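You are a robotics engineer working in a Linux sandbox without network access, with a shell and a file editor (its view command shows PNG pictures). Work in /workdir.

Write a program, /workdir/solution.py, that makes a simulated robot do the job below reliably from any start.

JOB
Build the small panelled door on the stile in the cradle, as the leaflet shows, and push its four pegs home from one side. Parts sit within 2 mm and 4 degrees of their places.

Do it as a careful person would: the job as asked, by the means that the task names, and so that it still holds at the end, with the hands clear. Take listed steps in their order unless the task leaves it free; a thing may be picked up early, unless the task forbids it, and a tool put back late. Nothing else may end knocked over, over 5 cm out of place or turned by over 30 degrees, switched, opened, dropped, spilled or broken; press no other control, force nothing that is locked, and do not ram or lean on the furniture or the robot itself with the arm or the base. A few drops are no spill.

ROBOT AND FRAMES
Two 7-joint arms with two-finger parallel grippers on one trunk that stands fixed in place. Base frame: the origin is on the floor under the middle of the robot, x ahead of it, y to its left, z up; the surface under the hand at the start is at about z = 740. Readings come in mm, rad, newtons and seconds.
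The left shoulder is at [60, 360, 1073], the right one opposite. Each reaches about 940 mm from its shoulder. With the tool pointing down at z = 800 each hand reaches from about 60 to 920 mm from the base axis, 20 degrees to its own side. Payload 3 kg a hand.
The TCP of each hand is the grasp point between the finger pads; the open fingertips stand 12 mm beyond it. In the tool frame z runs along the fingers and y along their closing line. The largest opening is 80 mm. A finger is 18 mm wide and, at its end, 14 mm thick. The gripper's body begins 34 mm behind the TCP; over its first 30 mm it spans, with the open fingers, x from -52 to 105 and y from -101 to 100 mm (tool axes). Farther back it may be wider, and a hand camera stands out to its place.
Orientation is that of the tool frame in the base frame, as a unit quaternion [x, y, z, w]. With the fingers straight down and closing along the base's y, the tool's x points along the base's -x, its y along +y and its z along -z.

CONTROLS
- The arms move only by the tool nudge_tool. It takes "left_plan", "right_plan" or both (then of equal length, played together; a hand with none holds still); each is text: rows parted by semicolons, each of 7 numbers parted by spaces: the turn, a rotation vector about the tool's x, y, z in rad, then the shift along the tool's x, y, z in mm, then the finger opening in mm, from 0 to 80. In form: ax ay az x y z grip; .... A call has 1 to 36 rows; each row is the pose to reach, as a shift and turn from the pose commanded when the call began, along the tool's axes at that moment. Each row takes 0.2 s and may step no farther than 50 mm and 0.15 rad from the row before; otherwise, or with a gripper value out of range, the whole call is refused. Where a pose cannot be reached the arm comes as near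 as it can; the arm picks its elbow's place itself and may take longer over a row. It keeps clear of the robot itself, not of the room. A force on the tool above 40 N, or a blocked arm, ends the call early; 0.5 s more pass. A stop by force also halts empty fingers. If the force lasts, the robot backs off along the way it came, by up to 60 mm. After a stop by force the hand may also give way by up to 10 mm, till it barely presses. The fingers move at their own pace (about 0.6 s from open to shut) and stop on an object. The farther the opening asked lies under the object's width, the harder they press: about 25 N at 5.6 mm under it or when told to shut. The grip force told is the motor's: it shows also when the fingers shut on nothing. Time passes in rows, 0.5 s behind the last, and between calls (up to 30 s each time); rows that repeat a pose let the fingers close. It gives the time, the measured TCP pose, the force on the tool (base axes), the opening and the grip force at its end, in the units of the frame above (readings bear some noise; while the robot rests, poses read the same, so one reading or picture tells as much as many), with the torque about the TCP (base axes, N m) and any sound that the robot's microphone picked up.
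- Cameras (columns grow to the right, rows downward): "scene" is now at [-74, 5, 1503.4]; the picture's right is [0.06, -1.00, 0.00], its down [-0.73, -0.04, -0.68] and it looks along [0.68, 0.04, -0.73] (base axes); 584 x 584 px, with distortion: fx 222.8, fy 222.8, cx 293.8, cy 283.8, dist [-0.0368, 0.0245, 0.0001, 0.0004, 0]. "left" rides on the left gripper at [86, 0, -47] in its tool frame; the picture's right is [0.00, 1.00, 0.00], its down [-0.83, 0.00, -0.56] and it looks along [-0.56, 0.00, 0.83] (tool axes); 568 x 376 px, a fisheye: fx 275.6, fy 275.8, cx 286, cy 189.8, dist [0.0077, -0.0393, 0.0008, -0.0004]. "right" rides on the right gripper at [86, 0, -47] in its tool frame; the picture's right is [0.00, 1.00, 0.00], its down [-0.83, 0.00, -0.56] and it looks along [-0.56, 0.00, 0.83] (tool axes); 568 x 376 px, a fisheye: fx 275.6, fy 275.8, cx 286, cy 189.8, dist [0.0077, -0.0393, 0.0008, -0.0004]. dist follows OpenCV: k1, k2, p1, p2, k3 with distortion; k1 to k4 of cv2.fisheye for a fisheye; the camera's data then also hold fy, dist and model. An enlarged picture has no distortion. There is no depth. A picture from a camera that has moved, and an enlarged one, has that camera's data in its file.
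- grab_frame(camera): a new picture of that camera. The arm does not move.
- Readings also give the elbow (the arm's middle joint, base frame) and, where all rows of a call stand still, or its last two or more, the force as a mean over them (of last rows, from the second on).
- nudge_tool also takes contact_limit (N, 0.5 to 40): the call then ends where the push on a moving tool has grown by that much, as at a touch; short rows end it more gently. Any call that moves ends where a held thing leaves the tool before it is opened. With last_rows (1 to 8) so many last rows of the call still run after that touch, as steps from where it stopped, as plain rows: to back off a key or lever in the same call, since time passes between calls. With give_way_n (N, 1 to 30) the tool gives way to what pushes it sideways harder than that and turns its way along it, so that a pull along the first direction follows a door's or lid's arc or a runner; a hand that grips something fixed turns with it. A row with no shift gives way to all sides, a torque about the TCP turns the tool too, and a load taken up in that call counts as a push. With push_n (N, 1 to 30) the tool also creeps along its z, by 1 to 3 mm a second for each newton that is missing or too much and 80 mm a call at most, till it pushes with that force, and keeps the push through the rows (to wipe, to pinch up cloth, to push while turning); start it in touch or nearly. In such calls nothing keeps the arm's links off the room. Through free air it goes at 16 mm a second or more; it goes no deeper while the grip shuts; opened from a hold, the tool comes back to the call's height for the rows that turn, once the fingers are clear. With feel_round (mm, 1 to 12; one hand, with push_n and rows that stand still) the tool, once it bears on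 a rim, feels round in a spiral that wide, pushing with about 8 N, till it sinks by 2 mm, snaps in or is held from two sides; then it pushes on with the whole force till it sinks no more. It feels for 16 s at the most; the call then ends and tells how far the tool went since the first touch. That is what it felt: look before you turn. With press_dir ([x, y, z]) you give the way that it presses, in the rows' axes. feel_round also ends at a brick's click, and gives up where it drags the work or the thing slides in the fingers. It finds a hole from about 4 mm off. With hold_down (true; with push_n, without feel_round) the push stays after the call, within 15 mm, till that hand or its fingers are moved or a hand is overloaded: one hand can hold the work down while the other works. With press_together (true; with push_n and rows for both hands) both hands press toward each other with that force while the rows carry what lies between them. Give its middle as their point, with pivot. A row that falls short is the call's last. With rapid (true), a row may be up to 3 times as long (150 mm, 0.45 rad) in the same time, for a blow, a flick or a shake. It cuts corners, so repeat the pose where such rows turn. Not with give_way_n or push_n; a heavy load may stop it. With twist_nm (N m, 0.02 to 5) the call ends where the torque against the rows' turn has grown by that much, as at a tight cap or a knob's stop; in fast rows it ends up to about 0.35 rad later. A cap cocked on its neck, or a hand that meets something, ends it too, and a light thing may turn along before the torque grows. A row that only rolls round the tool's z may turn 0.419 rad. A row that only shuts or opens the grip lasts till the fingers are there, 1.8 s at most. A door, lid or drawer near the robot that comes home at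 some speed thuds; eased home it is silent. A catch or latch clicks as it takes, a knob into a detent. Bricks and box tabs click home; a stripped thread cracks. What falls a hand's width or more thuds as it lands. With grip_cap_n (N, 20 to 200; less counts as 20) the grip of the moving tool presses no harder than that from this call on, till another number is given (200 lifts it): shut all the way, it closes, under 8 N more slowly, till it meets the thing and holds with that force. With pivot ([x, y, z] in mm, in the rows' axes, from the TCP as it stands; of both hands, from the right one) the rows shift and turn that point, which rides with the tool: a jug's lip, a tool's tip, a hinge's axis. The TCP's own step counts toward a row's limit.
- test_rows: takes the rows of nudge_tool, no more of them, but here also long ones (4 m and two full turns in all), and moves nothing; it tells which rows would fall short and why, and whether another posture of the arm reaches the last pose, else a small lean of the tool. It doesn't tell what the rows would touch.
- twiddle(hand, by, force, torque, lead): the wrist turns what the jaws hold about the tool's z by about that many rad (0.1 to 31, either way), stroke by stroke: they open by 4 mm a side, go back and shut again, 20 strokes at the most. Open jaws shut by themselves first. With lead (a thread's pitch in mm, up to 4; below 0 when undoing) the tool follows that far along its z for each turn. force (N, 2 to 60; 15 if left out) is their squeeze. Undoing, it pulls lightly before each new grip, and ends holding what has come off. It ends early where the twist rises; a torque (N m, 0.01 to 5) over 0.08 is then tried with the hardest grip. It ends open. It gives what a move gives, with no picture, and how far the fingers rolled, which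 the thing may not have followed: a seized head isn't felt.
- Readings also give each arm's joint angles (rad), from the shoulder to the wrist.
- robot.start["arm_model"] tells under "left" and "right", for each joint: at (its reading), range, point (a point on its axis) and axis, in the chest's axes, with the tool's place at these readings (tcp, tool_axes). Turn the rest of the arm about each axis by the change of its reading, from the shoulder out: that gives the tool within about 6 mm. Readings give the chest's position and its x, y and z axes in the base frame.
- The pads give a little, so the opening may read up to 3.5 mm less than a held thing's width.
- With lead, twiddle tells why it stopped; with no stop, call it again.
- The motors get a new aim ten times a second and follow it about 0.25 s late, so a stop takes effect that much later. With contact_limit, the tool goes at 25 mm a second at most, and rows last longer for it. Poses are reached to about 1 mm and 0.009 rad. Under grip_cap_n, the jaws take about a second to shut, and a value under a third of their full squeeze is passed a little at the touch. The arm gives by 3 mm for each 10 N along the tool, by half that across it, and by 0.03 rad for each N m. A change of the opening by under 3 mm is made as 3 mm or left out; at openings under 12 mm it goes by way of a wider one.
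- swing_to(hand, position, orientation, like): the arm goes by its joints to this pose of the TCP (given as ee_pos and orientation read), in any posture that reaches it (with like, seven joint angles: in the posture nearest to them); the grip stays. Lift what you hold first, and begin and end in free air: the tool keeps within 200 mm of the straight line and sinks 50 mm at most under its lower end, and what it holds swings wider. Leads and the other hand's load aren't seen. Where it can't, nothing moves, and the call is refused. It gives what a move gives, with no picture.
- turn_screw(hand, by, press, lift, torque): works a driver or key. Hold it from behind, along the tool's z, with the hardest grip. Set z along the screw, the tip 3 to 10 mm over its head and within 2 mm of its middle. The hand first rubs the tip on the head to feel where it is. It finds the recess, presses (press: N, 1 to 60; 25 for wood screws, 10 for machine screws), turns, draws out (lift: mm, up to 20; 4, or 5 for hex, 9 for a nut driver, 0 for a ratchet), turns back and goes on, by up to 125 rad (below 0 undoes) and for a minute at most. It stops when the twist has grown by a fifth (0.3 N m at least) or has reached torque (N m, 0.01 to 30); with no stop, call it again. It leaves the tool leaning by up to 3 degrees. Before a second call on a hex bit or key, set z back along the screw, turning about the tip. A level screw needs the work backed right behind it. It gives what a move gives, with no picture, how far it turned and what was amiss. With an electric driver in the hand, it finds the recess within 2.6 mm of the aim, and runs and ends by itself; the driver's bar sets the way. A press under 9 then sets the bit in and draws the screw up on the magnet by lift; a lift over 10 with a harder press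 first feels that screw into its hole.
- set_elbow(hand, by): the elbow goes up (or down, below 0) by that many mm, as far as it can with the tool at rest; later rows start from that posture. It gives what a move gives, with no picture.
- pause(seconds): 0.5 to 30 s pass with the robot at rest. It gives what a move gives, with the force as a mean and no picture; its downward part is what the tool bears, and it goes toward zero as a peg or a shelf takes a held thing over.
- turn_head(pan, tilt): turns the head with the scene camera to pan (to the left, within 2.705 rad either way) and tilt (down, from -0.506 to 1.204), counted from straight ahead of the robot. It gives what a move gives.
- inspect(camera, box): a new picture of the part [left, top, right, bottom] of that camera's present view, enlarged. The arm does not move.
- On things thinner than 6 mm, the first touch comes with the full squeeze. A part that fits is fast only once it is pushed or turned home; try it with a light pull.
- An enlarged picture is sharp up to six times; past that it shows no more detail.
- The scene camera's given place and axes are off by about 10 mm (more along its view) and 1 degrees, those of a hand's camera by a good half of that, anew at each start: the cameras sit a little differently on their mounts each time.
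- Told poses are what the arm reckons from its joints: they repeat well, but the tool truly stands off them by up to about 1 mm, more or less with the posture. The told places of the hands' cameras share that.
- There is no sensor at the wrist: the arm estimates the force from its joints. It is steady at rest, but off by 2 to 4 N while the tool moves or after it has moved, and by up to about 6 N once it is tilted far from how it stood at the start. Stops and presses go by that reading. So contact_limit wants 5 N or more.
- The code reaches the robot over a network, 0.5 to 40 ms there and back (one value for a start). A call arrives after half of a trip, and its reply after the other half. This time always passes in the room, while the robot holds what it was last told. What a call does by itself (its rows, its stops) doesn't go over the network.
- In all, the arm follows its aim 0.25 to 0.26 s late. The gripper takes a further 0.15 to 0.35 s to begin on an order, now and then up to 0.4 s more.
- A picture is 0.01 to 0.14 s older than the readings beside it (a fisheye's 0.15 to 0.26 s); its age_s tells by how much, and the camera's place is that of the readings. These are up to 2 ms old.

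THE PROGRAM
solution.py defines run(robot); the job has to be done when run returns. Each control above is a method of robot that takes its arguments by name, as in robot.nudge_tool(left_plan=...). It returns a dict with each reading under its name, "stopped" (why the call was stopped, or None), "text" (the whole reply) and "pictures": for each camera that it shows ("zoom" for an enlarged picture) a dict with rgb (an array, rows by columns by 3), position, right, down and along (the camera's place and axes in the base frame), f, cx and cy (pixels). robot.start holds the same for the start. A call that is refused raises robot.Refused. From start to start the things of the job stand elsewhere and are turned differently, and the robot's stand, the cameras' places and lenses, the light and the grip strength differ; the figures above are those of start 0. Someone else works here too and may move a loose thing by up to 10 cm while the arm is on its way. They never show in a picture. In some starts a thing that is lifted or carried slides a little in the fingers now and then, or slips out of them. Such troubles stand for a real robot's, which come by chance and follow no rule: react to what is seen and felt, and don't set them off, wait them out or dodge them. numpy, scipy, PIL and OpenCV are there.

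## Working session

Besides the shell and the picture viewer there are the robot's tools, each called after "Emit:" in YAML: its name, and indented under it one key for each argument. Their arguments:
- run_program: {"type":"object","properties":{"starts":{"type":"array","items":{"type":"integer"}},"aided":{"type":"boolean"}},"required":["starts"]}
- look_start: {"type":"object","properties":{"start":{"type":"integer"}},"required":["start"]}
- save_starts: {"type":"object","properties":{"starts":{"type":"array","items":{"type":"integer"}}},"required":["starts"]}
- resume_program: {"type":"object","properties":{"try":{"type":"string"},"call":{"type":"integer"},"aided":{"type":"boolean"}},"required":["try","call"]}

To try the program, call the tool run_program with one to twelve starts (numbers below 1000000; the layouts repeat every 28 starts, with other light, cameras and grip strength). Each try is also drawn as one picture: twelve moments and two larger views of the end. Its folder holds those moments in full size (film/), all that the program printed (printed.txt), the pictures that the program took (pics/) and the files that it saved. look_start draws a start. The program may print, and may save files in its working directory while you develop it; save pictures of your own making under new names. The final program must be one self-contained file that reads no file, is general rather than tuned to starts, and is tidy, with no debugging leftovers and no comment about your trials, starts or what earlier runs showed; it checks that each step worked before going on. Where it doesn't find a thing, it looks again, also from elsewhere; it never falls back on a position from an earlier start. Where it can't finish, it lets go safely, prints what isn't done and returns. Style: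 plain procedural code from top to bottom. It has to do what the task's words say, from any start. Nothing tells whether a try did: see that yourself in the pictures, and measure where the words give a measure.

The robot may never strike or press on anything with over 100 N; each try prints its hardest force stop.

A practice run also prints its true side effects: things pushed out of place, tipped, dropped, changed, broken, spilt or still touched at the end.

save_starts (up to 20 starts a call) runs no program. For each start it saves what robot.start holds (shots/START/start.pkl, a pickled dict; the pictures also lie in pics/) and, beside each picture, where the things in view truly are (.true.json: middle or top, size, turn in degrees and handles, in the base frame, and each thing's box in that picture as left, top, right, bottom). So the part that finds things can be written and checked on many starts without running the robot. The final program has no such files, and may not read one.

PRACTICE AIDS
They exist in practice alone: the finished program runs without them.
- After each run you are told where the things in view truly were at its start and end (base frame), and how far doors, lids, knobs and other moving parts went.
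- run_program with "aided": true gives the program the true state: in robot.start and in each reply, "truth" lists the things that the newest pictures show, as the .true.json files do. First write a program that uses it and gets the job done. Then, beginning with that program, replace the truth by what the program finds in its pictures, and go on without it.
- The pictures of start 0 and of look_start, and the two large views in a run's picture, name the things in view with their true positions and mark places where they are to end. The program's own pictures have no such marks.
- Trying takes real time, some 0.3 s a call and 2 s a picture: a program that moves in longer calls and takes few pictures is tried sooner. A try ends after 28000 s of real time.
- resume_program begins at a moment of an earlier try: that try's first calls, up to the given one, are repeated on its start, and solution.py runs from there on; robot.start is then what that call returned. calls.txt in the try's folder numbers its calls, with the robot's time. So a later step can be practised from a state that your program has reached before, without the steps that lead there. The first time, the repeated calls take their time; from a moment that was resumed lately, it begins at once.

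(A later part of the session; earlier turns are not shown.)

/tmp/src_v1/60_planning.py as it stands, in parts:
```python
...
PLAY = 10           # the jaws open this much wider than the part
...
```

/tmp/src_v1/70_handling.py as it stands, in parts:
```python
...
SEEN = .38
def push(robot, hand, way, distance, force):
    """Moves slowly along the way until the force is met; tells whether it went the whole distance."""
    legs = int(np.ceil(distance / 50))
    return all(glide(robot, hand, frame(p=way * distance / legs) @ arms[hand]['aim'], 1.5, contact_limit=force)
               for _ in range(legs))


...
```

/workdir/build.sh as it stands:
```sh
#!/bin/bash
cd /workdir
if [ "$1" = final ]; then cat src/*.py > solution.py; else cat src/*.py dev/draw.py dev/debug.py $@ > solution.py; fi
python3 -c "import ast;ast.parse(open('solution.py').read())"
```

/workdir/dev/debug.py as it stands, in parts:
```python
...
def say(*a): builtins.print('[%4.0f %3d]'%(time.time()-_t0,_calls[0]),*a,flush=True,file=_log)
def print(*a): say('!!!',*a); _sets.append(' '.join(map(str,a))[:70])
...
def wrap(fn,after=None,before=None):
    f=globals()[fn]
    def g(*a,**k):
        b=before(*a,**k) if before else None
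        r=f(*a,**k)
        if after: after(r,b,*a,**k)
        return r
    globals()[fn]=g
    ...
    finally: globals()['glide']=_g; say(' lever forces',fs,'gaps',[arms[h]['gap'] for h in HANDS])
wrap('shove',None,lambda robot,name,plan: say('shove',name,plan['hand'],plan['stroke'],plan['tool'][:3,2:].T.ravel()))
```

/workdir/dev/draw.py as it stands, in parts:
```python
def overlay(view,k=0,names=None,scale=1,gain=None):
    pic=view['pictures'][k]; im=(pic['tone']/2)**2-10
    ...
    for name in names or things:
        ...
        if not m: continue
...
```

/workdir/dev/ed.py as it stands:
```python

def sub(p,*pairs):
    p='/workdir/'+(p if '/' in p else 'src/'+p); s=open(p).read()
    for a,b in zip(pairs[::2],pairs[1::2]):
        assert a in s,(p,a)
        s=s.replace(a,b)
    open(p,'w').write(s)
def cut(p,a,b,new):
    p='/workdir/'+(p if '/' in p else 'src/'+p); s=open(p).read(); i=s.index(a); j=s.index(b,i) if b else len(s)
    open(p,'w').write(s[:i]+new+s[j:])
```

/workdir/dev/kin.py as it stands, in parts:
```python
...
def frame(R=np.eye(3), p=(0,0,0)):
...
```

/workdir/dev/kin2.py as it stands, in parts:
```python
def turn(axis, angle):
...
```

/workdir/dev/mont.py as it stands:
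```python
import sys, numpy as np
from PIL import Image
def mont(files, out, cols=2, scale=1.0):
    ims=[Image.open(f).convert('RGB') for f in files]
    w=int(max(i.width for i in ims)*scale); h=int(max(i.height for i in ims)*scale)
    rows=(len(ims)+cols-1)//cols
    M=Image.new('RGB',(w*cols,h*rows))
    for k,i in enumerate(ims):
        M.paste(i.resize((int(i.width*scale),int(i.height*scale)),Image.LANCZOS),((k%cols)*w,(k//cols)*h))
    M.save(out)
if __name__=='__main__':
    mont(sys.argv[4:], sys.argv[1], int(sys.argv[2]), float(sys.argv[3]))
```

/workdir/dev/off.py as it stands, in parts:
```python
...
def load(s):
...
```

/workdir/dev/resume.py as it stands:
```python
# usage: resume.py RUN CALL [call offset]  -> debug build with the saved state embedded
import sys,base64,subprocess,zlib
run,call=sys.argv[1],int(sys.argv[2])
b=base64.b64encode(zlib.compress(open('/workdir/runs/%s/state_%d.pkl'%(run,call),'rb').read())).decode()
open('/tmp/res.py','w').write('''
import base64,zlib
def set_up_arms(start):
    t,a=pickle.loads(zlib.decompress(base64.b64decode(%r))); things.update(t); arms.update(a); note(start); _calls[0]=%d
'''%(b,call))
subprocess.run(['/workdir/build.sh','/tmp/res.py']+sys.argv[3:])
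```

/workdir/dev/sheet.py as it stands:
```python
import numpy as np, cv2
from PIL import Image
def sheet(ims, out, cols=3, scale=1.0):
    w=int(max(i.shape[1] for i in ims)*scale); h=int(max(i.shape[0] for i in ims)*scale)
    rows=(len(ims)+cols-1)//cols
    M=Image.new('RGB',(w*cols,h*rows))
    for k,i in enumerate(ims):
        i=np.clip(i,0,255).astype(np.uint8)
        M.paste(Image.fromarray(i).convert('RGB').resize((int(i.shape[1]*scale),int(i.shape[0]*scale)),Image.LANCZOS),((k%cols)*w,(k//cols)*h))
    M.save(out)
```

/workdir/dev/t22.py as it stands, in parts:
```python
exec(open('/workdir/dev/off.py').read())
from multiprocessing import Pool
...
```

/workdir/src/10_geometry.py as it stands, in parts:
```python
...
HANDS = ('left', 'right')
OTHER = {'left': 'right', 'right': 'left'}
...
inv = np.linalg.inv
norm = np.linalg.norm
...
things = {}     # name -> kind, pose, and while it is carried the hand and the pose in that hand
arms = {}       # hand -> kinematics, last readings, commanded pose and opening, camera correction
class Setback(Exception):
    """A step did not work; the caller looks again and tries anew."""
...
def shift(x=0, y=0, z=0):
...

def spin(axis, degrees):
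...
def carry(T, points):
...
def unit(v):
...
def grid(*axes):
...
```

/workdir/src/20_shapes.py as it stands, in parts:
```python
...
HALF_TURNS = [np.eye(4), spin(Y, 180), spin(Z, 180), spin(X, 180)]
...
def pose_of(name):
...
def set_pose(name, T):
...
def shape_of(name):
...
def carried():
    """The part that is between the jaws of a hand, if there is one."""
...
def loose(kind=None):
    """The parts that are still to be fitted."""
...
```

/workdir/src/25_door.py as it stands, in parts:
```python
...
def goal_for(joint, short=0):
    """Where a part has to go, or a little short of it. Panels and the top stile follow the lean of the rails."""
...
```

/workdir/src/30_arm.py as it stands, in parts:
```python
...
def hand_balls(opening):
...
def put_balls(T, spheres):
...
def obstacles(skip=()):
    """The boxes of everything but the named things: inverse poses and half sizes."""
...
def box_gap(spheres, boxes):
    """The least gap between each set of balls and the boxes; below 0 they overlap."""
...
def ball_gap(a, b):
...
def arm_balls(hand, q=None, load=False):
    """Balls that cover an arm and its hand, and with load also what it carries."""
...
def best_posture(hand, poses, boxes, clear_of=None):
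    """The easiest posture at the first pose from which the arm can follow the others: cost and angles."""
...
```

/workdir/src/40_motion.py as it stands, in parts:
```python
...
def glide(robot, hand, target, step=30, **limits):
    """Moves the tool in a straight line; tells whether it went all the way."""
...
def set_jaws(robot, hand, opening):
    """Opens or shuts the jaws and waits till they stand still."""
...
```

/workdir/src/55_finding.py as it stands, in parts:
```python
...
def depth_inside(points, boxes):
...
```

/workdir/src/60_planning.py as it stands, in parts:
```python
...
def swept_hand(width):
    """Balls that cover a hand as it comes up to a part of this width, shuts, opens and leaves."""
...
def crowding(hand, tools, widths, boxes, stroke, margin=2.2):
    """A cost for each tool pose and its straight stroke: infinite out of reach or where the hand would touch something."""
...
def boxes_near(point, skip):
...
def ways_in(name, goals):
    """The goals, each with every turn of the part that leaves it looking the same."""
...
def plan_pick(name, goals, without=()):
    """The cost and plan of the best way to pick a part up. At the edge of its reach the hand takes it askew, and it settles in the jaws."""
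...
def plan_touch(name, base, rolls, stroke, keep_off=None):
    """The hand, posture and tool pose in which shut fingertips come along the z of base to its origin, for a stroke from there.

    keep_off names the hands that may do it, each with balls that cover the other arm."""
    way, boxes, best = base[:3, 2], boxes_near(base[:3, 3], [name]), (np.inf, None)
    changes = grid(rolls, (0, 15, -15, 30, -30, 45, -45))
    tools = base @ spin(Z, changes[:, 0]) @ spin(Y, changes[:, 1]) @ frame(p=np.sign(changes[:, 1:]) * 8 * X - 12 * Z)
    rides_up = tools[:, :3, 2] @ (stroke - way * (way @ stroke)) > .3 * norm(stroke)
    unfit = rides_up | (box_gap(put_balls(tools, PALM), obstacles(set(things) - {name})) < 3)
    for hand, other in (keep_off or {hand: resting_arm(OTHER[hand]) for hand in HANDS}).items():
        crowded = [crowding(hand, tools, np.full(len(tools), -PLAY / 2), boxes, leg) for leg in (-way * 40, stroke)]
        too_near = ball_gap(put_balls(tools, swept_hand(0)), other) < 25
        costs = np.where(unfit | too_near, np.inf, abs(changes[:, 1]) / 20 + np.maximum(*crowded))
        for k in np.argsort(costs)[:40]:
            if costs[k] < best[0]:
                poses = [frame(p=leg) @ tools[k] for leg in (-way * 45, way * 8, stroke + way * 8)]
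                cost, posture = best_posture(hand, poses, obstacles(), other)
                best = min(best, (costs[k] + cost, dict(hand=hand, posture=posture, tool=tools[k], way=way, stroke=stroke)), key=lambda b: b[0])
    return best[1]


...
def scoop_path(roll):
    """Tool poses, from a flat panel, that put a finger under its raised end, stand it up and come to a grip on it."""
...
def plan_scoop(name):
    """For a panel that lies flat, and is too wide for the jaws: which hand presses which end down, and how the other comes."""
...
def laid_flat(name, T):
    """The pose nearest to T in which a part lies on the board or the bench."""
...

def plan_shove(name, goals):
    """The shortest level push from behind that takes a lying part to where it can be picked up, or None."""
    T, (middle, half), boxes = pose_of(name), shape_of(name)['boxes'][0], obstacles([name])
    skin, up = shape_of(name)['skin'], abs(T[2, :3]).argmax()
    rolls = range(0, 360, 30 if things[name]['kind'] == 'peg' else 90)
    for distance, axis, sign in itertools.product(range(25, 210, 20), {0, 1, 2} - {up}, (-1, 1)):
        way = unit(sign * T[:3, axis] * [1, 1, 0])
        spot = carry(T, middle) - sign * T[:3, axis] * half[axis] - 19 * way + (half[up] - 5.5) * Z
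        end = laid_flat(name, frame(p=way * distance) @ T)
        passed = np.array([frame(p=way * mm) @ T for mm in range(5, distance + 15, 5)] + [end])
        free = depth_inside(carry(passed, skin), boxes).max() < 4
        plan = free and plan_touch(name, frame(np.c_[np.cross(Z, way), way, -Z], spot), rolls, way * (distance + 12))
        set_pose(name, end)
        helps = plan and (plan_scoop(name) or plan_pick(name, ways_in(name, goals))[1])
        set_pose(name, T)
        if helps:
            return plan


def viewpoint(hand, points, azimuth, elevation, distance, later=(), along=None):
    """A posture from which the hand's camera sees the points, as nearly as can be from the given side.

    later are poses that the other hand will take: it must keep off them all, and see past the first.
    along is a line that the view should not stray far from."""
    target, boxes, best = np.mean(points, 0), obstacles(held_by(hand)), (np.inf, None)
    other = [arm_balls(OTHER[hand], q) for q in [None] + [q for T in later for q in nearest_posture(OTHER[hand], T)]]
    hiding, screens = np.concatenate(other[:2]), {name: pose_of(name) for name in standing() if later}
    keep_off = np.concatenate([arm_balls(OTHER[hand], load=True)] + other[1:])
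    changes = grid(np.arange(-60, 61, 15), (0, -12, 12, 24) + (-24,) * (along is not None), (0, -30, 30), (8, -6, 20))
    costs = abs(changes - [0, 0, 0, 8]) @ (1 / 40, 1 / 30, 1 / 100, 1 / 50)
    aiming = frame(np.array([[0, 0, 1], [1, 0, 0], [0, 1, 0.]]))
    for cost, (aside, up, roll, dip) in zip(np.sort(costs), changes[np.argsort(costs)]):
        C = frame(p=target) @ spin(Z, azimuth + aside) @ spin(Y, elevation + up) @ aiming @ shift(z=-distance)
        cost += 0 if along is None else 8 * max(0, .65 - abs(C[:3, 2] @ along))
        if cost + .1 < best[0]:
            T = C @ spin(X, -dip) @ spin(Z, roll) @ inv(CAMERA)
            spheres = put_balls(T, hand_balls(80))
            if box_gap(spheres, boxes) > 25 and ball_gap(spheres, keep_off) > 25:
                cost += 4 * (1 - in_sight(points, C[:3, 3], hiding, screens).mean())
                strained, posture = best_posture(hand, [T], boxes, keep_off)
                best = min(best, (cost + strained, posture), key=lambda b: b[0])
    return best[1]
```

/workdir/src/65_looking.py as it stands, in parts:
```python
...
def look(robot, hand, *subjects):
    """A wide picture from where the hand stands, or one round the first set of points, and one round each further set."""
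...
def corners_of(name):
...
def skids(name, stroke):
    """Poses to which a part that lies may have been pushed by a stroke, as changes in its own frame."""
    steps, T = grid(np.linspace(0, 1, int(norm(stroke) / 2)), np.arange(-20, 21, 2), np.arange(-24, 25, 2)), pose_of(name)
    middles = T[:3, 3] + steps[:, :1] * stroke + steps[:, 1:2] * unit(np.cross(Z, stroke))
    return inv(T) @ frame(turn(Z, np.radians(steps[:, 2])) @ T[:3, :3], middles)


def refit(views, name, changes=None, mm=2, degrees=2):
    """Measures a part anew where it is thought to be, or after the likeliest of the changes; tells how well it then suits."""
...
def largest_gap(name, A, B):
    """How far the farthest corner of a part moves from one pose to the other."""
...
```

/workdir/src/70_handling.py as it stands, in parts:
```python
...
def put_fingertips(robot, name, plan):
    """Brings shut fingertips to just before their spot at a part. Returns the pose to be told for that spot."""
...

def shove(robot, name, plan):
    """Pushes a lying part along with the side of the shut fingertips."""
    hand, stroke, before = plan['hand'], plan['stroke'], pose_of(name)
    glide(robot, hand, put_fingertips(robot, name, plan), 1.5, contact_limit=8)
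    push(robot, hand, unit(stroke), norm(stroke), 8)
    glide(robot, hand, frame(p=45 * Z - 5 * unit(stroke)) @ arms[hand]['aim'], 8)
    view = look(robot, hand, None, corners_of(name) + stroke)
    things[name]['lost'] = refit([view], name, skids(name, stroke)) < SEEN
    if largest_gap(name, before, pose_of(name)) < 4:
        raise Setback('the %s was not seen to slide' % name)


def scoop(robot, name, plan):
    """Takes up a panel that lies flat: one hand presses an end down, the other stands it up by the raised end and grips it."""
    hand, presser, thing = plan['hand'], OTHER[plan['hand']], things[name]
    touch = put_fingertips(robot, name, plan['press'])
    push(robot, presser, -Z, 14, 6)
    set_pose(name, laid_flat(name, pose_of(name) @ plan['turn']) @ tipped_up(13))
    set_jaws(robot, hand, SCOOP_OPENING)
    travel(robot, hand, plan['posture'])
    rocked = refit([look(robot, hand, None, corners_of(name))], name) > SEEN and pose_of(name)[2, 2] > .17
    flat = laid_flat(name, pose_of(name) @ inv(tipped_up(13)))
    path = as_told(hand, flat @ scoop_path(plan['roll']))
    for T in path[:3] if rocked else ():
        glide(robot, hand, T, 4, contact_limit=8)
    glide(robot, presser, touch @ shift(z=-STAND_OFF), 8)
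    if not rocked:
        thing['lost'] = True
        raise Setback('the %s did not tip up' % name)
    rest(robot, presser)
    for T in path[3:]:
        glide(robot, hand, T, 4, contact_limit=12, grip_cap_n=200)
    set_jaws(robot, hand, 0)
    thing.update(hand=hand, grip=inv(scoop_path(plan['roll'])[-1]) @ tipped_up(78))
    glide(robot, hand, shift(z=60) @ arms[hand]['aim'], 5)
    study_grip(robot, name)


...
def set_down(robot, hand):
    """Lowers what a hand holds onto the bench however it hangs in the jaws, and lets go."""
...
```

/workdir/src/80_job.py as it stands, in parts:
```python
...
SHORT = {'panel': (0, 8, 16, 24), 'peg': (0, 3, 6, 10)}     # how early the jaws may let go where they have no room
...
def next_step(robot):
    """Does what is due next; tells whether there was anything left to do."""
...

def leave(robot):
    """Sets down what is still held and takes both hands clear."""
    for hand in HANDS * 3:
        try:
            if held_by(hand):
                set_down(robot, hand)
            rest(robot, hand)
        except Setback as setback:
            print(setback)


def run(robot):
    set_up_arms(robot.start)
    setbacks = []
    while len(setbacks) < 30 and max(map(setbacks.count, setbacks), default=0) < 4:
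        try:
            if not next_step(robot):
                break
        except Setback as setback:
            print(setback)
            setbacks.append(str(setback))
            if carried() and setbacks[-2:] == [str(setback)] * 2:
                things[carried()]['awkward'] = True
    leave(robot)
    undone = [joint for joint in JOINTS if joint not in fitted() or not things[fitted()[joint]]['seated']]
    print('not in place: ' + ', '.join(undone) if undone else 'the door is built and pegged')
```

```bash
cd /workdir && kill -- -$(cat /tmp/bash_jobs.1000/7008da6b7926/pid); cat > dev/t28.py <<'EOF'
exec(open('/workdir/dev/off.py').read())
things.clear(); t,ar=pickle.load(open('/workdir/runs/046_start27/state_520.pkl','rb')); things.update(t); arms.update(ar)
name=loose('panel')[0]
for yaw in (0,45,90):
  set_pose(name,shift(500,-100,747)@spin(Z,yaw)@spin(Y,-90))
  boxes=boxes_near(pose_of(name)[:3, 3], [name])
  for S, hand, roll in itertools.product(HALF_TURNS, HANDS, (90, -90)):
    flat = pose_of(name) @ S
    if flat[2,0]>.99:
        tools = flat @ scoop_path(roll)
        cost, posture = best_posture(hand, [*tools, shift(z=60) @ tools[-1]], obstacles())
        press=None
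        if np.isfinite(cost):
            other = np.r_[arm_balls(hand, posture), np.concatenate(put_balls(tools[:3], hand_balls(SCOOP_OPENING)))]
            press = plan_touch(name, flat @ shift(3, 0, -54) @ spin(Y, -90), (0, 180), -5 * Z, {OTHER[hand]: other})
        print(yaw,flat[:2,2],hand,roll,round(cost,2),box_gap(put_balls(tools, hand_balls(SCOOP_OPENING)), boxes)[:3],tools[1][:3,2],press and press['tool'][:3,2])
EOF
timeout 100 python3 dev/t28.py
```

```text
0 [-1.  0.] left 90 0.14 [56.16  3.59 20.56] [ 0.59  0.   -0.81] None
0 [-1.  0.] left -90 0.19 [56.16  3.59 20.56] [ 0.59  0.   -0.81] None
0 [-1.  0.] right 90 0.59 [56.16  3.59 20.56] [ 0.59  0.   -0.81] None
0 [-1.  0.] right -90 0.18 [56.16  3.59 20.56] [ 0.59  0.   -0.81] None
0 [ 1. -0.] left 90 2.09 [ 7.29 -9.26  1.97] [-0.59  0.   -0.81] None
0 [ 1. -0.] left -90 0.3 [ 7.29 -9.26  1.97] [-0.59  0.   -0.81] None
0 [ 1. -0.] right 90 0.09 [ 7.29 -9.26  1.97] [-0.59  0.   -0.81] None
0 [ 1. -0.] right -90 0.52 [ 7.29 -9.26  1.97] [-0.59  0.   -0.81] None
45 [-0.71 -0.71] left 90 0.08 [56.2   3.61 20.58] [ 0.42  0.42 -0.81] None
45 [-0.71 -0.71] left -90 0.08 [56.2   3.61 20.58] [ 0.42  0.42 -0.81] None
45 [-0.71 -0.71] right 90 0.6 [56.2   3.61 20.58] [ 0.42  0.42 -0.81] None
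45 [-0.71 -0.71] right -90 0.29 [56.2   3.61 20.58] [ 0.42  0.42 -0.81] None
45 [0.71 0.71] left 90 0.14 [28.35  3.6  20.57] [-0.42 -0.42 -0.81] None
45 [0.71 0.71] left -90 0.05 [28.35  3.6  20.57] [-0.42 -0.42 -0.81] None
45 [0.71 0.71] right 90 0.07 [28.35  3.6  20.57] [-0.42 -0.42 -0.81] None
45 [0.71 0.71] right -90 0.06 [28.35  3.6  20.57] [-0.42 -0.42 -0.81] None
90 [-0. -1.] left 90 0.8 [56.23  3.63 20.6 ] [ 0.    0.59 -0.81] None
90 [-0. -1.] left -90 0.79 [56.23  3.63 20.6 ] [ 0.    0.59 -0.81] None
90 [-0. -1.] right 90 0.09 [56.23  3.63 20.6 ] [ 0.    0.59 -0.81] None
90 [-0. -1.] right -90 0.25 [56.23  3.63 20.6 ] [ 0.    0.59 -0.81] None
90 [0. 1.] left 90 0.1 [56.15  3.58 20.55] [-0.   -0.59 -0.81] None
90 [0. 1.] left -90 0.09 [56.15  3.58 20.55] [-0.   -0.59 -0.81] None
90 [0. 1.] right 90 0.05 [56.15  3.58 20.55] [-0.   -0.59 -0.81] None
90 [0. 1.] right -90 0.05 [56.15  3.58 20.55] [-0.   -0.59 -0.81] None
```

```bash
cd /workdir && cat >> dev/t28.py <<'EOF'
base=flat @ shift(3, 0, -54) @ spin(Y, -90)
flat=pose_of(name); hand='right'; tools = flat @ scoop_path(90); cost, posture = best_posture(hand, [*tools, shift(z=60) @ tools[-1]], obstacles())
other = np.r_[arm_balls(hand, posture), np.concatenate(put_balls(tools[:3], hand_balls(SCOOP_OPENING)))]
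base=flat @ shift(3, 0, -54) @ spin(Y, -90)
changes = grid((0,180), (0, 15, -15, 30, -30, 45, -45))
T = base @ spin(Z, changes[:, 0]) @ spin(Y, changes[:, 1]) @ frame(p=np.sign(changes[:, 1:]) * 8 * X - 12 * Z)
print(ball_gap(put_balls(T, swept_hand(0)), other)); print([crowding('left', T, np.full(len(T), -PLAY / 2), boxes, leg) for leg in (40*Z,-5*Z)]); print([best_posture('left',[t],obstacles(),other)[0] for t in T])
EOF
timeout 100 python3 dev/t28.py | tail -5
```

```text
90 [0. 1.] right 90 0.05 [56.15  3.58 20.55] [-0.   -0.59 -0.81] None
90 [0. 1.] right -90 0.05 [56.15  3.58 20.55] [-0.   -0.59 -0.81] None
[-36.92 -35.04 -43.64 -33.13 -62.21  -6.32 -76.12 -22.06 -43.64   0.5  -62.21  23.11 -76.12  41.46]
[array([ 0.,  0.,  0.,  0.,  0.,  0., inf,  0.,  0.,  0.,  0.,  0.,  0., inf]), array([0.28, 0.13, 0.13, 0.06, 0.06, 0.07,  inf, 0.28, 0.13, 0.13, 0.06, 0.06, 0.07,  inf])]
[np.float64(0.17894047600824559), np.float64(0.10076965257222895), np.float64(0.16806831678949513), np.float64(0.03589888888404199), np.float64(inf), np.float64(0.06148544627455231), np.float64(inf), np.float64(0.03180010988393385), np.float64(0.03887278661373104), np.float64(0.02960000704848232), np.float64(inf), np.float64(0.03595326371891338), np.float64(inf), np.float64(0.029938873539791123)]
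```

```bash
cd /workdir && python3 - <<'EOF'
exec(open('/workdir/dev/ed.py').read())
sub('60_planning.py',"swept_hand(0)), other) < 25","swept_hand(0)), other) < 12",
"spin(Y, -90), (0, 180), -5 * Z","spin(Y, -90), range(0, 360, 30), -5 * Z",
"helps = plan and (plan_scoop(name) or plan_pick(name, ways_in(name, goals))[1])","helps = plan and (plan_scoop(name) if things[name]['kind'] == 'panel' else plan_pick(name, ways_in(name, goals))[1])")
EOF
time timeout 500 python3 dev/t22.py 40 panel
```

```text
panel {'pick': 0, 'scoop': 32, 'aside': 0, 'shove': 5, 'NONE': 3} max t 38
   [([-245.0, 224.0, 7.0], 92), ([-150.0, -212.0, 19.0], -11), ([-238.0, -30.0, 7.0], 83)]
real	1m27.783s
user	2m20.555s
sys	0m24.347s
```

```bash
cd /workdir && cat >> dev/debug.py <<'EOF'
def _sc(robot,name,plan):
    say('scoop',name,plan['hand'],plan['roll'],pose_of(name)[:3,3],(pose_of(name)@plan['turn'])[:2,2],plan['press']['tool'][:3,2])
wrap('scoop',None,_sc)
EOF
cat > dev/x_flat.py <<'EOF'
def _run(robot):
    set_up_arms(robot.start)
    goals=[goal_for(j,s) for s in SHORT['panel'] for j in ('left panel','right panel')]
    pick_up(robot,['near panel'],goals)
    set_down(robot,things['near panel']['hand'])
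    for _ in range(6):
        try: next_step(robot)
        except Setback as e: print(e)
        if things['near panel'].get('joint'): break
_pu=pick_up
def pick_up(robot,names,goals): return _pu(robot,[n for n in names if n!='far panel'],goals)
EOF
python3 dev/resume.py 052_start71 239 dev/x_flat.py && echo ok
```

```text
ok
```

Emit:
resume_program:
  try: "052_start71"
  call: 239

```text
start 71: the program ran to its end; ended at 534 s after 181 calls; force stops 0; side effects: none; picture: runs/055_start71/film.png
truly, at the start (base frame, mm): end rail middle [772.0, 462.0, 763.0], turned 11.0 degrees; end rail middle [858.0, 316.0, 763.0], turned -160.0 degrees; middle rail middle [764.0, 262.0, 763.0], turned -24.0 degrees; raised panel middle [820.0, -210.0, 812.0], turned -90.0 degrees; raised panel middle [895.0, -210.0, 812.0], turned -90.0 degrees; grooved stile middle [672.0, 90.0, 772.0], turned -90.0 degrees; door peg middle [723.0, -155.0, 792.0], turned -90.0 degrees; door peg middle [723.0, -195.0, 792.0], turned -90.0 degrees; door peg middle [723.0, -235.0, 792.0], turned -90.0 degrees; door peg middle [723.0, -275.0, 792.0], turned -90.0 degrees; grooved stile middle [790.0, 80.0, 796.0], turned -90.0 degrees; door jig board middle [790.0, 80.0, 772.0], turned -90.0 degrees
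truly, at the end (base frame, mm): end rail middle [790.0, 206.0, 868.0], turned -90.0 degrees; end rail middle [790.0, -46.0, 868.0], turned 90.0 degrees; middle rail middle [790.0, 80.0, 868.0], turned -89.0 degrees; raised panel middle [447.0, -253.0, 747.0], turned -180.0 degrees; raised panel middle [895.0, -210.0, 812.0], turned -90.0 degrees; grooved stile middle [526.0, 169.0, 751.0], turned -90.0 degrees; door peg middle [723.0, -155.0, 792.0], turned -90.0 degrees; door peg middle [723.0, -195.0, 792.0], turned -90.0 degrees; door peg middle [723.0, -235.0, 792.0], turned -90.0 degrees; door peg middle [723.0, -275.0, 792.0], turned -90.0 degrees; grooved stile middle [790.0, 80.0, 796.0], turned -90.0 degrees; door jig board middle [790.0, 80.0, 772.0], turned -90.0 degrees
fitted 3 proud [0.0, 0.1, 0.2] ['the right arm stopped on its way: stopped (right hand): the held thing', 'the top stile slipped out of the jaws'] 2
```

```bash
cd /workdir && cut -c1-200 runs/055_start71/log.txt | grep -v "votes\|---"
```

```text
[ 220 244] take near panel panel right w 14.0 skew 0 tcp in part [ 0.  -1.5 36.6] z [ 0.    0.5  -0.87] from None
[ 225 250]  refit v1 near panel score 0.83 n [286] moved [-0.2 -0.7  0.3  0.  -0.  -0.1] at [ 820.  -210.5  811.7] views [0.69] [0.6]
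[ 232 254]  gap right 13.7
[ 239 258]  refit v2 near panel score 0.90 n [144] moved [-0.6  0.5  0.   0.6 -0.4 -0.2] at [ 819.6 -209.8  871.6] views [0.65] [0.2] gap 13.7
[ 239 258] set down right
[ 256 264]  push right asked 50.2 went 40.5 limit 10 False F [-2.3  0.9  2.3]
[ 303 295]  pick_out near panel 0.60 [ 446.85 -252.22  747.19]
[ 304 295] put aside top stile
[ 316 296] take top stile stile left w 22.0 skew 0 tcp in part [  0.  25. -11.] z [ 0. -0. -1.] from None
[ 321 302]  refit v3 top stile score 0.94 n [168] moved [-0.1 -0.1 -0.4  0.  -0.6 -0. ] at [672.5  90.2 772.2] views [0.7] [0.4]
[ 327 306]  gap left 22.0
[ 333 310]  refit v4 top stile score 0.84 n [121] moved [ 0.3 -0.6 -0.3 -0.2 -0.7  0.1] at [672.4  90.1 831.8] views [0.64] [0.1] gap 22.0
[ 341 314] take top stile stile right w 40.0 skew 0 tcp in part [  6.9  -25.78   0.  ] z [ 0.43  0.49 -0.76] from left
[ 348 320]  refit v5 top stile score 0.84 n [176] moved [-0.   0.4 -0.   0.1  0.6  0. ] at [600.3  23.8 929.7] views [0.65] [0.7] gap 22.0
[ 355 324]  gap right 40.1
[ 365 332]  refit v6 top stile score 0.85 n [99] moved [-0.1  1.2 -0.8 -0.  -1.6 -0.1] at [599.4  24.4 928.4] views [0.69] [0.3] gap 40.1
[ 369 335]    TEXT swing_to stopped (right hand): the held thing left the tool; the commanded pose is now the measured one
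[ 369 335] !!! the right arm stopped on its way: stopped (right hand): the held thing left the tool; the commanded pose is now the measured one
[ 370 336]  gap right 0.0
[ 370 336] !!! the top stile slipped out of the jaws
[ 417 368]  pick_out top stile 0.65 [466.17 188.7  750.99]
[ 418 368] put aside top stile
[ 418 368] take top stile stile left w 40.0 skew 0 tcp in part [ 7. -0.  0.] z [ 0.01 -0.01 -1.  ] from None
[ 434 374]  refit v7 top stile score 0.86 n [209] moved [-0.   0.5 -0.1 -0.  -0.8  0. ] at [465.8 188.4 750.6] views [0.47] [0.7]
[ 439 378]  gap left 39.7
[ 445 382]  refit v8 top stile score 0.83 n [121] moved [ 2.  -0.   1.7 -0.1  1.1 -0.5] at [467.1 187.4 812.6] views [0.32] [1.4] gap 39.7
[ 451 386]  refit v9 top stile score 0.66 n [124] moved [ 0.1  1.4 -0.6  0.1  0.4  0.1] at [525.9 171.5 805.9] views [0.42] [0.2] gap 39.7
[ 457 388]  push left asked 8.0 went 5.6 limit 8 False F [-0.2 -0.5 -1.2]
[ 461 393]  refit v10 top stile score 0.85 n [199] moved [ 0.1 -0.8  0.1 -0.1 -0.4 -0.1] at [526.1 169.7 750.7] views [0.6] [1.1]
[ 461 393] put aside top stile
[ 462 393] take top stile stile left w 40.0 skew 0 tcp in part [-7.  0.  0.] z [ 0.01 -0.   -1.  ] from None
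[ 468 399]  refit v11 top stile score 0.84 n [209] moved [ 0.1  0.4 -0.1 -0.   0.3 -0. ] at [526.1 170.1 750.6] views [0.64] [0.6]
[ 473 403]  gap left 39.7
[ 478 407]  refit v12 top stile score 0.82 n [125] moved [ 0.1 -0.8 -0.3  0.1 -0.   0.2] at [526.2 169.  811. ] views [0.47] [0.2] gap 39.7
[ 489 413]  refit v13 top stile score 0.75 n [124] moved [-0.2  1.4  0.2  0.2 -0.   0.5] at [525.6 171.9 805.7] views [0.41] [0.4] gap 39.7
[ 493 415]  push left asked 8.0 went 5.2 limit 8 True F [-0.6  0.3  4.2]
[ 497 420]  refit v14 top stile score 0.84 n [198] moved [-0.  -0.7  0.  -0.   0.1 -0.2] at [526.2 169.3 750.8] views [0.6] [0.3]
[ 497 420] end; robot time 211
```

```bash
cd /workdir && python3 - <<'EOF'
exec(open('/workdir/dev/ed.py').read())
cut('80_job.py','def run(robot):','    leave(robot)\n    undone',
'''def run(robot):
    set_up_arms(robot.start)
    setbacks = []
    for _ in range(100):
        try:
            if not next_step(robot):
                break
        except Setback as setback:
            print(setback)
            setbacks.append(str(setback))
            if setbacks.count(setbacks[-1]) > 3:
                break
            if carried() and setbacks[-2:] == [str(setback)] * 2:
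                things[carried()]['awkward'] = True
''')
EOF
cat > dev/x_flat.py <<'EOF'
def _run(robot):
    set_up_arms(robot.start)
    for _ in range(4):
        try: next_step(robot)
        except Setback as e: print(e)
        if things['near panel'].get('joint'): break
_lo=loose
def loose(kind=None): return [n for n in _lo(kind) if n!='far panel']
EOF
python3 dev/resume.py 055_start71 295 dev/x_flat.py && echo ok
```

```text
ok
```

Emit:
resume_program:
  try: "055_start71"
  call: 295

```text
start 71: the program ran to its end; ended at 460 s after 88 calls; force stops 0; side effects: none; picture: runs/056_start71/film.png
truly, at the start (base frame, mm): end rail middle [772.0, 462.0, 763.0], turned 11.0 degrees; end rail middle [858.0, 316.0, 763.0], turned -160.0 degrees; middle rail middle [764.0, 262.0, 763.0], turned -24.0 degrees; raised panel middle [820.0, -210.0, 812.0], turned -90.0 degrees; raised panel middle [895.0, -210.0, 812.0], turned -90.0 degrees; grooved stile middle [672.0, 90.0, 772.0], turned -90.0 degrees; door peg middle [723.0, -155.0, 792.0], turned -90.0 degrees; door peg middle [723.0, -195.0, 792.0], turned -90.0 degrees; door peg middle [723.0, -235.0, 792.0], turned -90.0 degrees; door peg middle [723.0, -275.0, 792.0], turned -90.0 degrees; grooved stile middle [790.0, 80.0, 796.0], turned -90.0 degrees; door jig board middle [790.0, 80.0, 772.0], turned -90.0 degrees
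truly, at the end (base frame, mm): end rail middle [790.0, 206.0, 868.0], turned -90.0 degrees; end rail middle [790.0, -46.0, 868.0], turned 90.0 degrees; middle rail middle [790.0, 80.0, 868.0], turned -89.0 degrees; raised panel middle [790.0, 143.0, 868.0], turned 90.0 degrees; raised panel middle [895.0, -210.0, 812.0], turned -90.0 degrees; grooved stile middle [672.0, 90.0, 772.0], turned -90.0 degrees; door peg middle [723.0, -155.0, 792.0], turned -90.0 degrees; door peg middle [723.0, -195.0, 792.0], turned -90.0 degrees; door peg middle [723.0, -235.0, 792.0], turned -90.0 degrees; grooved stile middle [790.0, 80.0, 796.0], turned -90.0 degrees; door jig board middle [790.0, 80.0, 772.0], turned -90.0 degrees; door leaflet middle [1078.0, 310.0, 873.0], turned -90.0 degrees
fitted 4 proud [0.0, 0.1, 0.2, 0.4] ['the near panel is not where it was'] 1
```

```bash
cd /workdir && cut -c1-200 runs/056_start71/log.txt | grep -v "votes\|---"
```

```text
[  42 295] scoop near panel left -90 [ 446.93 -252.24  746.9 ] [-0.  1.] [-0.24  0.43 -0.87]
[  43 296]  gap right 0.0
[  48 301]  refit v1 near panel score 0.18 n [473] moved [-0.  0.  0.  0.  0. -0.] at [ 446.9 -252.2  746.9] views [0.22] [0.6]
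[  48 301] !!! the near panel is not where it was
[  97 331]  pick_out near panel 0.70 [ 452.03 -189.73  798.36]
[ 109 332] take near panel panel left w 14.0 skew 0 tcp in part [  0. -22. -32.] z [ 0. -0. -1.] from None
[ 113 338]  refit v2 near panel score 0.77 n [463] moved [ 0.  -0.1 -0.6  0.   0.1 -0. ] at [ 451.9 -189.8  799. ] views [0.67] [0.5]
[ 117 342]  gap left 14.1
[ 122 346]  refit v3 near panel score 0.81 n [343] moved [0.3 0.2 0.1 0.2 0.  0.2] at [ 451.9 -189.5  858.4] views [0.61] [0.4] gap 14.1
[ 130 349] insert near panel left panel left short 0 z [-0.   -0.01 -1.  ]
[ 143 360]  refit v4 near panel score 0.65 n [338, 486] moved [-0.2 -0.3  0.2  0.2 -0.2  0.2] at [ 790.8  143.3 1042.1] views [0.76 0.68] [0.5 0.6] gap 14.1
[ 155 369]  refit v5 near panel score 0.66 n [337, 484] moved [ 0.1  0.   0.1 -0.   0.  -0. ] at [ 790.6  143.3 1012.5] views [0.75 0.68] [0.3 0.7] gap 14.1
[ 195 373]  push left asked 148.1 went 144.0 limit 8 True F [-1.   0.7  4.5]
[ 205 383]  refit v6 near panel score 0.63 n [233, 293] moved [-0.3 -0.1 -0.3  0.1 -0.3  0.2] at [790.8 143.1 867.9] views [0.72 0.68] [0.2 0.5]
[ 205 383] SEATED near panel left panel [0.36 0.27 0.38] jig [790.69  80.26 739.81  -0.  ]
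[ 205 383] end; robot time 125
```

```bash
cd /workdir && cat > dev/x_drop.py <<'EOF'
_dd=np.random.default_rng(int(time.time()*1000)%100000)
_dropped=set(); _P={'panel':.3,'stile':.2,'peg':.1,'end rail':.05,'middle rail':.05}
_sw=swing
def swing(robot,hand,q,*a):
    _sw(robot,hand,q,*a)
    n=carried()
    if n and things[n]['hand']==hand and n not in _dropped and pose_of(n)[0,3]<730 and _dd.random()<_P[things[n]['kind']]:
        _dropped.add(n); say('DROP',n,pose_of(n)[:3,3].round())
        set_jaws(robot,hand,70); robot.pause(seconds=1); set_jaws(robot,hand,0)
        raise Setback('DROP '+n)
EOF
cat > dev/x_flat.py <<'EOF'
_P['panel']=1
def _run(robot):
    set_up_arms(robot.start)
    goals=[goal_for(j,s) for s in SHORT['panel'] for j in ('left panel','right panel')]
    pick_up(robot,['near panel'],goals); things['near panel']['awkward']=True
    for _ in range(9):
        try: next_step(robot)
        except Setback as e: print(e)
        if things['near panel'].get('joint'): break
_lo=loose
def loose(kind=None): return [n for n in _lo(kind) if n!='far panel']
EOF
python3 dev/resume.py 052_start71 239 dev/x_drop.py dev/x_flat.py && echo ok
```

```text
ok
```

Emit:
resume_program:
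  try: "052_start71"
  call: 239

```text
start 71: the program ran to its end; ended at 490 s after 140 calls; force stops 0; side effects: none; picture: runs/057_start71/film.png
truly, at the start (base frame, mm): end rail middle [772.0, 462.0, 763.0], turned 11.0 degrees; end rail middle [858.0, 316.0, 763.0], turned -160.0 degrees; middle rail middle [764.0, 262.0, 763.0], turned -24.0 degrees; raised panel middle [820.0, -210.0, 812.0], turned -90.0 degrees; raised panel middle [895.0, -210.0, 812.0], turned -90.0 degrees; grooved stile middle [672.0, 90.0, 772.0], turned -90.0 degrees; door peg middle [723.0, -155.0, 792.0], turned -90.0 degrees; door peg middle [723.0, -195.0, 792.0], turned -90.0 degrees; door peg middle [723.0, -235.0, 792.0], turned -90.0 degrees; door peg middle [723.0, -275.0, 792.0], turned -90.0 degrees; grooved stile middle [790.0, 80.0, 796.0], turned -90.0 degrees; door jig board middle [790.0, 80.0, 772.0], turned -90.0 degrees
truly, at the end (base frame, mm): end rail middle [790.0, 206.0, 868.0], turned -90.0 degrees; end rail middle [790.0, -46.0, 868.0], turned 90.0 degrees; middle rail middle [790.0, 80.0, 868.0], turned -89.0 degrees; raised panel middle [657.0, -202.0, 776.0], turned -90.0 degrees; raised panel middle [895.0, -210.0, 812.0], turned -90.0 degrees; grooved stile middle [672.0, 90.0, 772.0], turned -90.0 degrees; door peg middle [723.0, -155.0, 792.0], turned -92.0 degrees; door peg middle [723.0, -195.0, 792.0], turned -92.0 degrees; door peg middle [723.0, -235.0, 792.0], turned -89.0 degrees; door peg middle [723.0, -275.0, 792.0], turned -90.0 degrees; grooved stile middle [790.0, 80.0, 796.0], turned -90.0 degrees
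fitted 3 proud [0.0, 0.1, 0.2] ['DROP near panel', 'the near panel slipped out of the jaws', 'the near panel is not where it was', 'there is no grip on the panel', 'there is no grip on the panel'] 5
```

```bash
cd /workdir && cut -c1-180 runs/057_start71/log.txt | grep -v "votes\|---\| gap [lr]"
```

```text
[   4 244] take near panel panel right w 14.0 skew 0 tcp in part [ 0.  -1.5 36.6] z [ 0.    0.5  -0.87] from None
[  10 250]  refit v1 near panel score 0.82 n [295] moved [-0.2 -0.8  0.3  0.1 -0.1 -0.1] at [ 820.1 -210.6  811.7] views [0.7] [0.6]
[  23 258]  refit v2 near panel score 0.90 n [144] moved [-0.4  0.2 -0.6  0.4 -0.4 -0.2] at [ 819.5 -209.6  871.7] views [0.66] [0.2] gap 13.5
[  25 259] set down right
[  27 260] DROP near panel [ 714. -195.  907.]
[  31 263] !!! DROP near panel
[  31 264] !!! the near panel slipped out of the jaws
[  77 294]  pick_out near panel 0.65 [ 670.23 -202.43  782.94]
[  83 294] shove near panel right [-196.92    5.75   -0.  ] [   0.5    -0.01   -0.87  739.85 -204.48  824.67]
[ 101 302]  refit v3 near panel score 0.77 n [244] moved [ 0.   0.4  0.2 -0.2 -0.3  0.8] at [ 670.  -202.1  782.8] views [0.6] [0.4]
[ 118 308]  push right asked 197.0 went 197.1 limit 8 True F [-0.6 -1.2  0.7]
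[ 123 312]  refit v4 near panel score 0.52 n [527] moved [ 5.9 -1.1 13.5  0.8 -1.4  0. ] at [ 655.4 -202.6  780.8] views [0.68] [0.3]
[ 134 312] shove near panel right [-176.98    2.82   -0.  ] [   0.26   -0.     -0.97  727.76 -203.8   823.36]
[ 148 320]  refit v5 near panel score 0.35 n [321] moved [-0.  -0.1  0.  -0.   0.   0. ] at [ 655.4 -202.8  780.8] views [0.46] [0.5]
[ 148 320] !!! the near panel is not where it was
[ 197 350]  pick_out near panel 0.61 [ 657.61 -201.68  775.58]
[ 205 350] !!! there is no grip on the panel
[ 264 379]  pick_out near panel 0.61 [ 657.76 -201.63  775.58]
[ 274 379] !!! there is no grip on the panel
[ 274 379] end; robot time 152
```

```bash
cd /workdir && python3 - <<'EOF'
exec(open('/workdir/dev/ed.py').read())
cut('60_planning.py','def plan_shove(','def viewpoint(',
'''def ways_to_slide(name):
    """Level directions for a lying part, each with a spot for the fingertips and whether that is on top of it or behind it."""
    T, boxes = pose_of(name), shape_of(name)['boxes']
    up = abs(T[2, :3]).argmax()
    middle, half = boxes[0]
    sides = [sign * T[:3, axis] * half[axis] for axis in {0, 1, 2} - {up} for sign in (-1, 1)]
    ways = [unit(side * [1, 1, 0]) for side in sides]
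    behind = [(way, carry(T, middle) - side - 19 * way + (half[up] - 5.5) * Z, False) for way, side in zip(ways, sides) if abs(side[2]) < 4]
    middle, half = boxes[boxes[:, 1, up].argmax()]
    top = carry(T, middle) + T[:3, up] * np.sign(T[2, up]) * half[up]
    spots = [top + k * T[:3, half.argmax()] * min(half.max(), 60) for k in (0, -.7, .7)]
    return behind + [(way, spot, True) for way in ways + [-X] for spot in spots if things[name]['kind'] != 'peg']


def plan_shove(name, goals):
    """The shortest level push or pull that takes a lying part to where it can be picked up, or None."""
    T, kind, boxes, useless = pose_of(name), things[name]['kind'], obstacles([name]), set()
    for distance, (way, spot, on_top) in itertools.product(range(25, 210, 20), ways_to_slide(name)):
        end = laid_flat(name, frame(p=way * distance) @ T)
        passed = np.array([frame(p=way * mm) @ T for mm in range(5, distance + 15, 5)] + [end])
        free = (*way, distance) not in useless and depth_inside(carry(passed, shape_of(name)['skin']), boxes).max() < 4
        base, stroke = frame(np.c_[np.cross(Z, way), way, -Z], spot), way * (distance + 12 * (not on_top))
        plan = free and plan_touch(name, base, range(0, 360, 30 if on_top or kind == 'peg' else 90), stroke)
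        if plan:
            set_pose(name, end)
            helps = plan_scoop(name) if kind == 'panel' else plan_pick(name, ways_in(name, goals))[1]
            set_pose(name, T)
            useless.add((*way, distance))
            if helps:
                return dict(plan, on_top=on_top)


''')
cut('70_handling.py','def shove(','def scoop(',
'''def shove(robot, name, plan):
    """Slides a lying part along with the shut fingertips, from behind or pressed on its top."""
    hand, stroke, before = plan['hand'], plan['stroke'], pose_of(name)
    arm, touch = arms[hand], put_fingertips(robot, name, plan)
    glide(robot, hand, touch, 1.5, contact_limit=8)
    if plan['on_top']:
        legs = int(np.ceil(norm(stroke) / 70))
        for _ in range(legs):
            glide(robot, hand, frame(p=stroke / legs) @ arm['aim'], 2, push_n=5, press_dir=(-Z @ touch[:3, :3]).tolist())
    else:
        push(robot, hand, unit(stroke), norm(stroke), 8)
    glide(robot, hand, frame(p=45 * Z - 5 * unit(stroke)) @ arm['aim'], 8)
    view = look(robot, hand, None, corners_of(name) + stroke)
    things[name]['lost'] = refit([view], name, skids(name, stroke)) < SEEN
    if largest_gap(name, before, pose_of(name)) < 4:
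        raise Setback('the %s was not seen to slide' % name)


''')
sub('65_looking.py',
"""    middles = T[:3, 3] + steps[:, :1] * stroke + steps[:, 1:2] * unit(np.cross(Z, stroke))
    return inv(T) @ frame(turn(Z, np.radians(steps[:, 2])) @ T[:3, :3], middles)""",
"""    end = laid_flat(name, frame(p=stroke) @ T)
    middles = end[:3, 3] - steps[:, :1] * stroke + steps[:, 1:2] * unit(np.cross(Z, stroke))
    return inv(T) @ frame(turn(Z, np.radians(steps[:, 2])) @ end[:3, :3], middles)""")
EOF
sed -i "s/say('shove',name,plan\['hand'\],/say('shove',name,plan['hand'],plan['on_top'],/" dev/debug.py
cat > dev/x_flat.py <<'EOF'
def _run(robot):
    set_up_arms(robot.start)
    for _ in range(6):
        try: next_step(robot)
        except Setback as e: print(e)
        if things['near panel'].get('joint'): break
_lo=loose
def loose(kind=None): return [n for n in _lo(kind) if n!='far panel']
wrap('glide',lambda r,b,robot,hand,T,*a,**k: ('push_n' in k or k.get('contact_limit') in (8,12) and a[0]==4) and say('  glide',r,arms[hand]['pose'][:3,3],arms[hand]['force']))
EOF
python3 dev/resume.py 057_start71 294 dev/x_flat.py && echo ok
```

```text
ok
```

Emit:
resume_program:
  try: "057_start71"
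  call: 294

```text
start 71: the program ran to its end; ended at 730 s after 250 calls; force stops 0; side effects: none; picture: runs/058_start71/film.png
truly, at the start (base frame, mm): end rail middle [772.0, 462.0, 763.0], turned 11.0 degrees; end rail middle [858.0, 316.0, 763.0], turned -160.0 degrees; middle rail middle [764.0, 262.0, 763.0], turned -24.0 degrees; raised panel middle [820.0, -210.0, 812.0], turned -90.0 degrees; raised panel middle [895.0, -210.0, 812.0], turned -90.0 degrees; grooved stile middle [672.0, 90.0, 772.0], turned -90.0 degrees; door peg middle [723.0, -155.0, 792.0], turned -90.0 degrees; door peg middle [723.0, -195.0, 792.0], turned -90.0 degrees; door peg middle [723.0, -235.0, 792.0], turned -90.0 degrees; door peg middle [723.0, -275.0, 792.0], turned -90.0 degrees; grooved stile middle [790.0, 80.0, 796.0], turned -90.0 degrees; door jig board middle [790.0, 80.0, 772.0], turned -90.0 degrees
truly, at the end (base frame, mm): end rail middle [790.0, 206.0, 868.0], turned -90.0 degrees; end rail middle [790.0, -46.0, 868.0], turned 90.0 degrees; middle rail middle [790.0, 80.0, 868.0], turned -89.0 degrees; raised panel middle [619.0, -331.0, 759.0], turned -86.0 degrees; raised panel middle [895.0, -210.0, 812.0], turned -90.0 degrees; grooved stile middle [672.0, 90.0, 772.0], turned -90.0 degrees; door peg middle [723.0, -155.0, 792.0], turned -92.0 degrees; door peg middle [723.0, -195.0, 792.0], turned -91.0 degrees; door peg middle [723.0, -236.0, 792.0], turned -90.0 degrees; door peg middle [723.0, -275.0, 792.0], turned -90.0 degrees; grooved stile middle [790.0, 80.0, 796.0], turned -90.0 degrees
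fitted 3 proud [0.0, 0.1, 0.2] ['there is no grip on the panel', 'the near panel slipped out of the jaws'] 2
```

```bash
cd /workdir && cut -c1-180 runs/058_start71/log.txt | grep -v "votes\|---\| gap [lr]"
```

```text
[  47 294] shove near panel right True [-184.92    5.4    -0.  ] [   0.22   -0.14   -0.97  670.56 -204.77  802.57]
[  57 300]  refit v1 near panel score 0.75 n [447] moved [ 0.2 -0.3 -0.3  0.  -0.1  0.1] at [ 670.4 -202.7  783.2] views [0.68] [0.8]
[  71 303]   glide False [ 609.5 -204.3  778.5] [ 0.1 -0.6  3.6]
[  83 304]   glide False [ 547.8 -202.3  760.9] [-1.  -0.7  1. ]
[  87 305]   glide True [ 485.7 -199.9  754. ] [ 1.8 -1.   2.3]
[  92 309]  refit v2 near panel score 0.46 n [261] moved [-11.6   1.   50.    5.1  32.6  -1.8] at [ 633.6 -200.7  747.5] views [0.33] [0.3]
[  94 309] !!! there is no grip on the panel
[ 149 340]  pick_out near panel 0.58 
[ 218 371]  pick_out near panel 0.57 
[ 283 401]  pick_out near panel 0.55 
[ 350 433]  pick_out near panel 0.54 
[ 407 464]  pick_out near panel 0.61 [ 631.47 -198.88  759.28]
[ 419 464] shove near panel right False [   8.49 -136.74    0.  ] [   0.      0.     -1.    627.27 -131.01  768.7 ]
[ 436 472]  refit v3 near panel score 0.65 n [526] moved [ 0.3 -0.1 -0.3 -0.1 -0.4  0.1] at [ 631.2 -198.8  759.6] views [0.65] [0.3]
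[ 476 477]  push right asked 137.0 went 136.9 limit 8 True F [0.  1.8 1.3]
[ 480 481]  refit v4 near panel score 0.61 n [527] moved [  0.  130.   -0.3  -0.1  -0.    0. ] at [ 638.7 -328.5  759.7] views [0.6] [0.4]
[ 481 481] scoop near panel right 90 [ 638.75 -328.49  759.66] [1.   0.06] [ 0.27 -0.42 -0.87]
[ 489 490]  refit v5 near panel score 0.75 n [530] moved [-0.1  0.1  0.1  0.   0.  -0.1] at [ 638.8 -328.6  759.5] views [0.63] [0.1]
[ 494 492]  push left asked 14.0 went 15.2 limit 6 True F [-3.1  0.4  1.7]
[ 511 499]  refit v6 near panel score 0.50 n [497] moved [ 1.6  3.3 -1.8  1.4  4.4 -3.1] at [ 634.3 -332.2  768.5] views [0.54] [0.2]
[ 513 500]   glide True [ 711.  -327.2  838.6] [-2.7 -1.1  2.2]
[ 520 501]   glide True [ 673.4 -330.2  786.4] [-1.3 -0.3  1.6]
[ 523 502]   glide True [ 667.5 -330.4  803.4] [-1.5  2.6  0.2]
[ 531 507]   glide True [ 643.3 -332.2  838.3] [-1.1  0.9  1.1]
[ 532 508]   glide True [ 606.2 -334.8  858.8] [ 0.  -1.7  0.6]
[ 533 509]   glide True [ 598.6 -335.6  842.2] [ 0.3 -0.6  1.7]
[ 534 510]   glide True [ 597.  -335.2  839.7] [-2.4 -1.1  3. ]
[ 537 515] !!! the near panel slipped out of the jaws
[ 580 544]  pick_out near panel 0.62 [ 619.09 -330.84  759.26]
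[ 580 544] end; robot time 336
```

```bash
cd /workdir && python3 dev/mont.py /tmp/m.jpg 2 0.65 runs/058_start71/v00[1256]*.jpg
```

```text
(no output)
```

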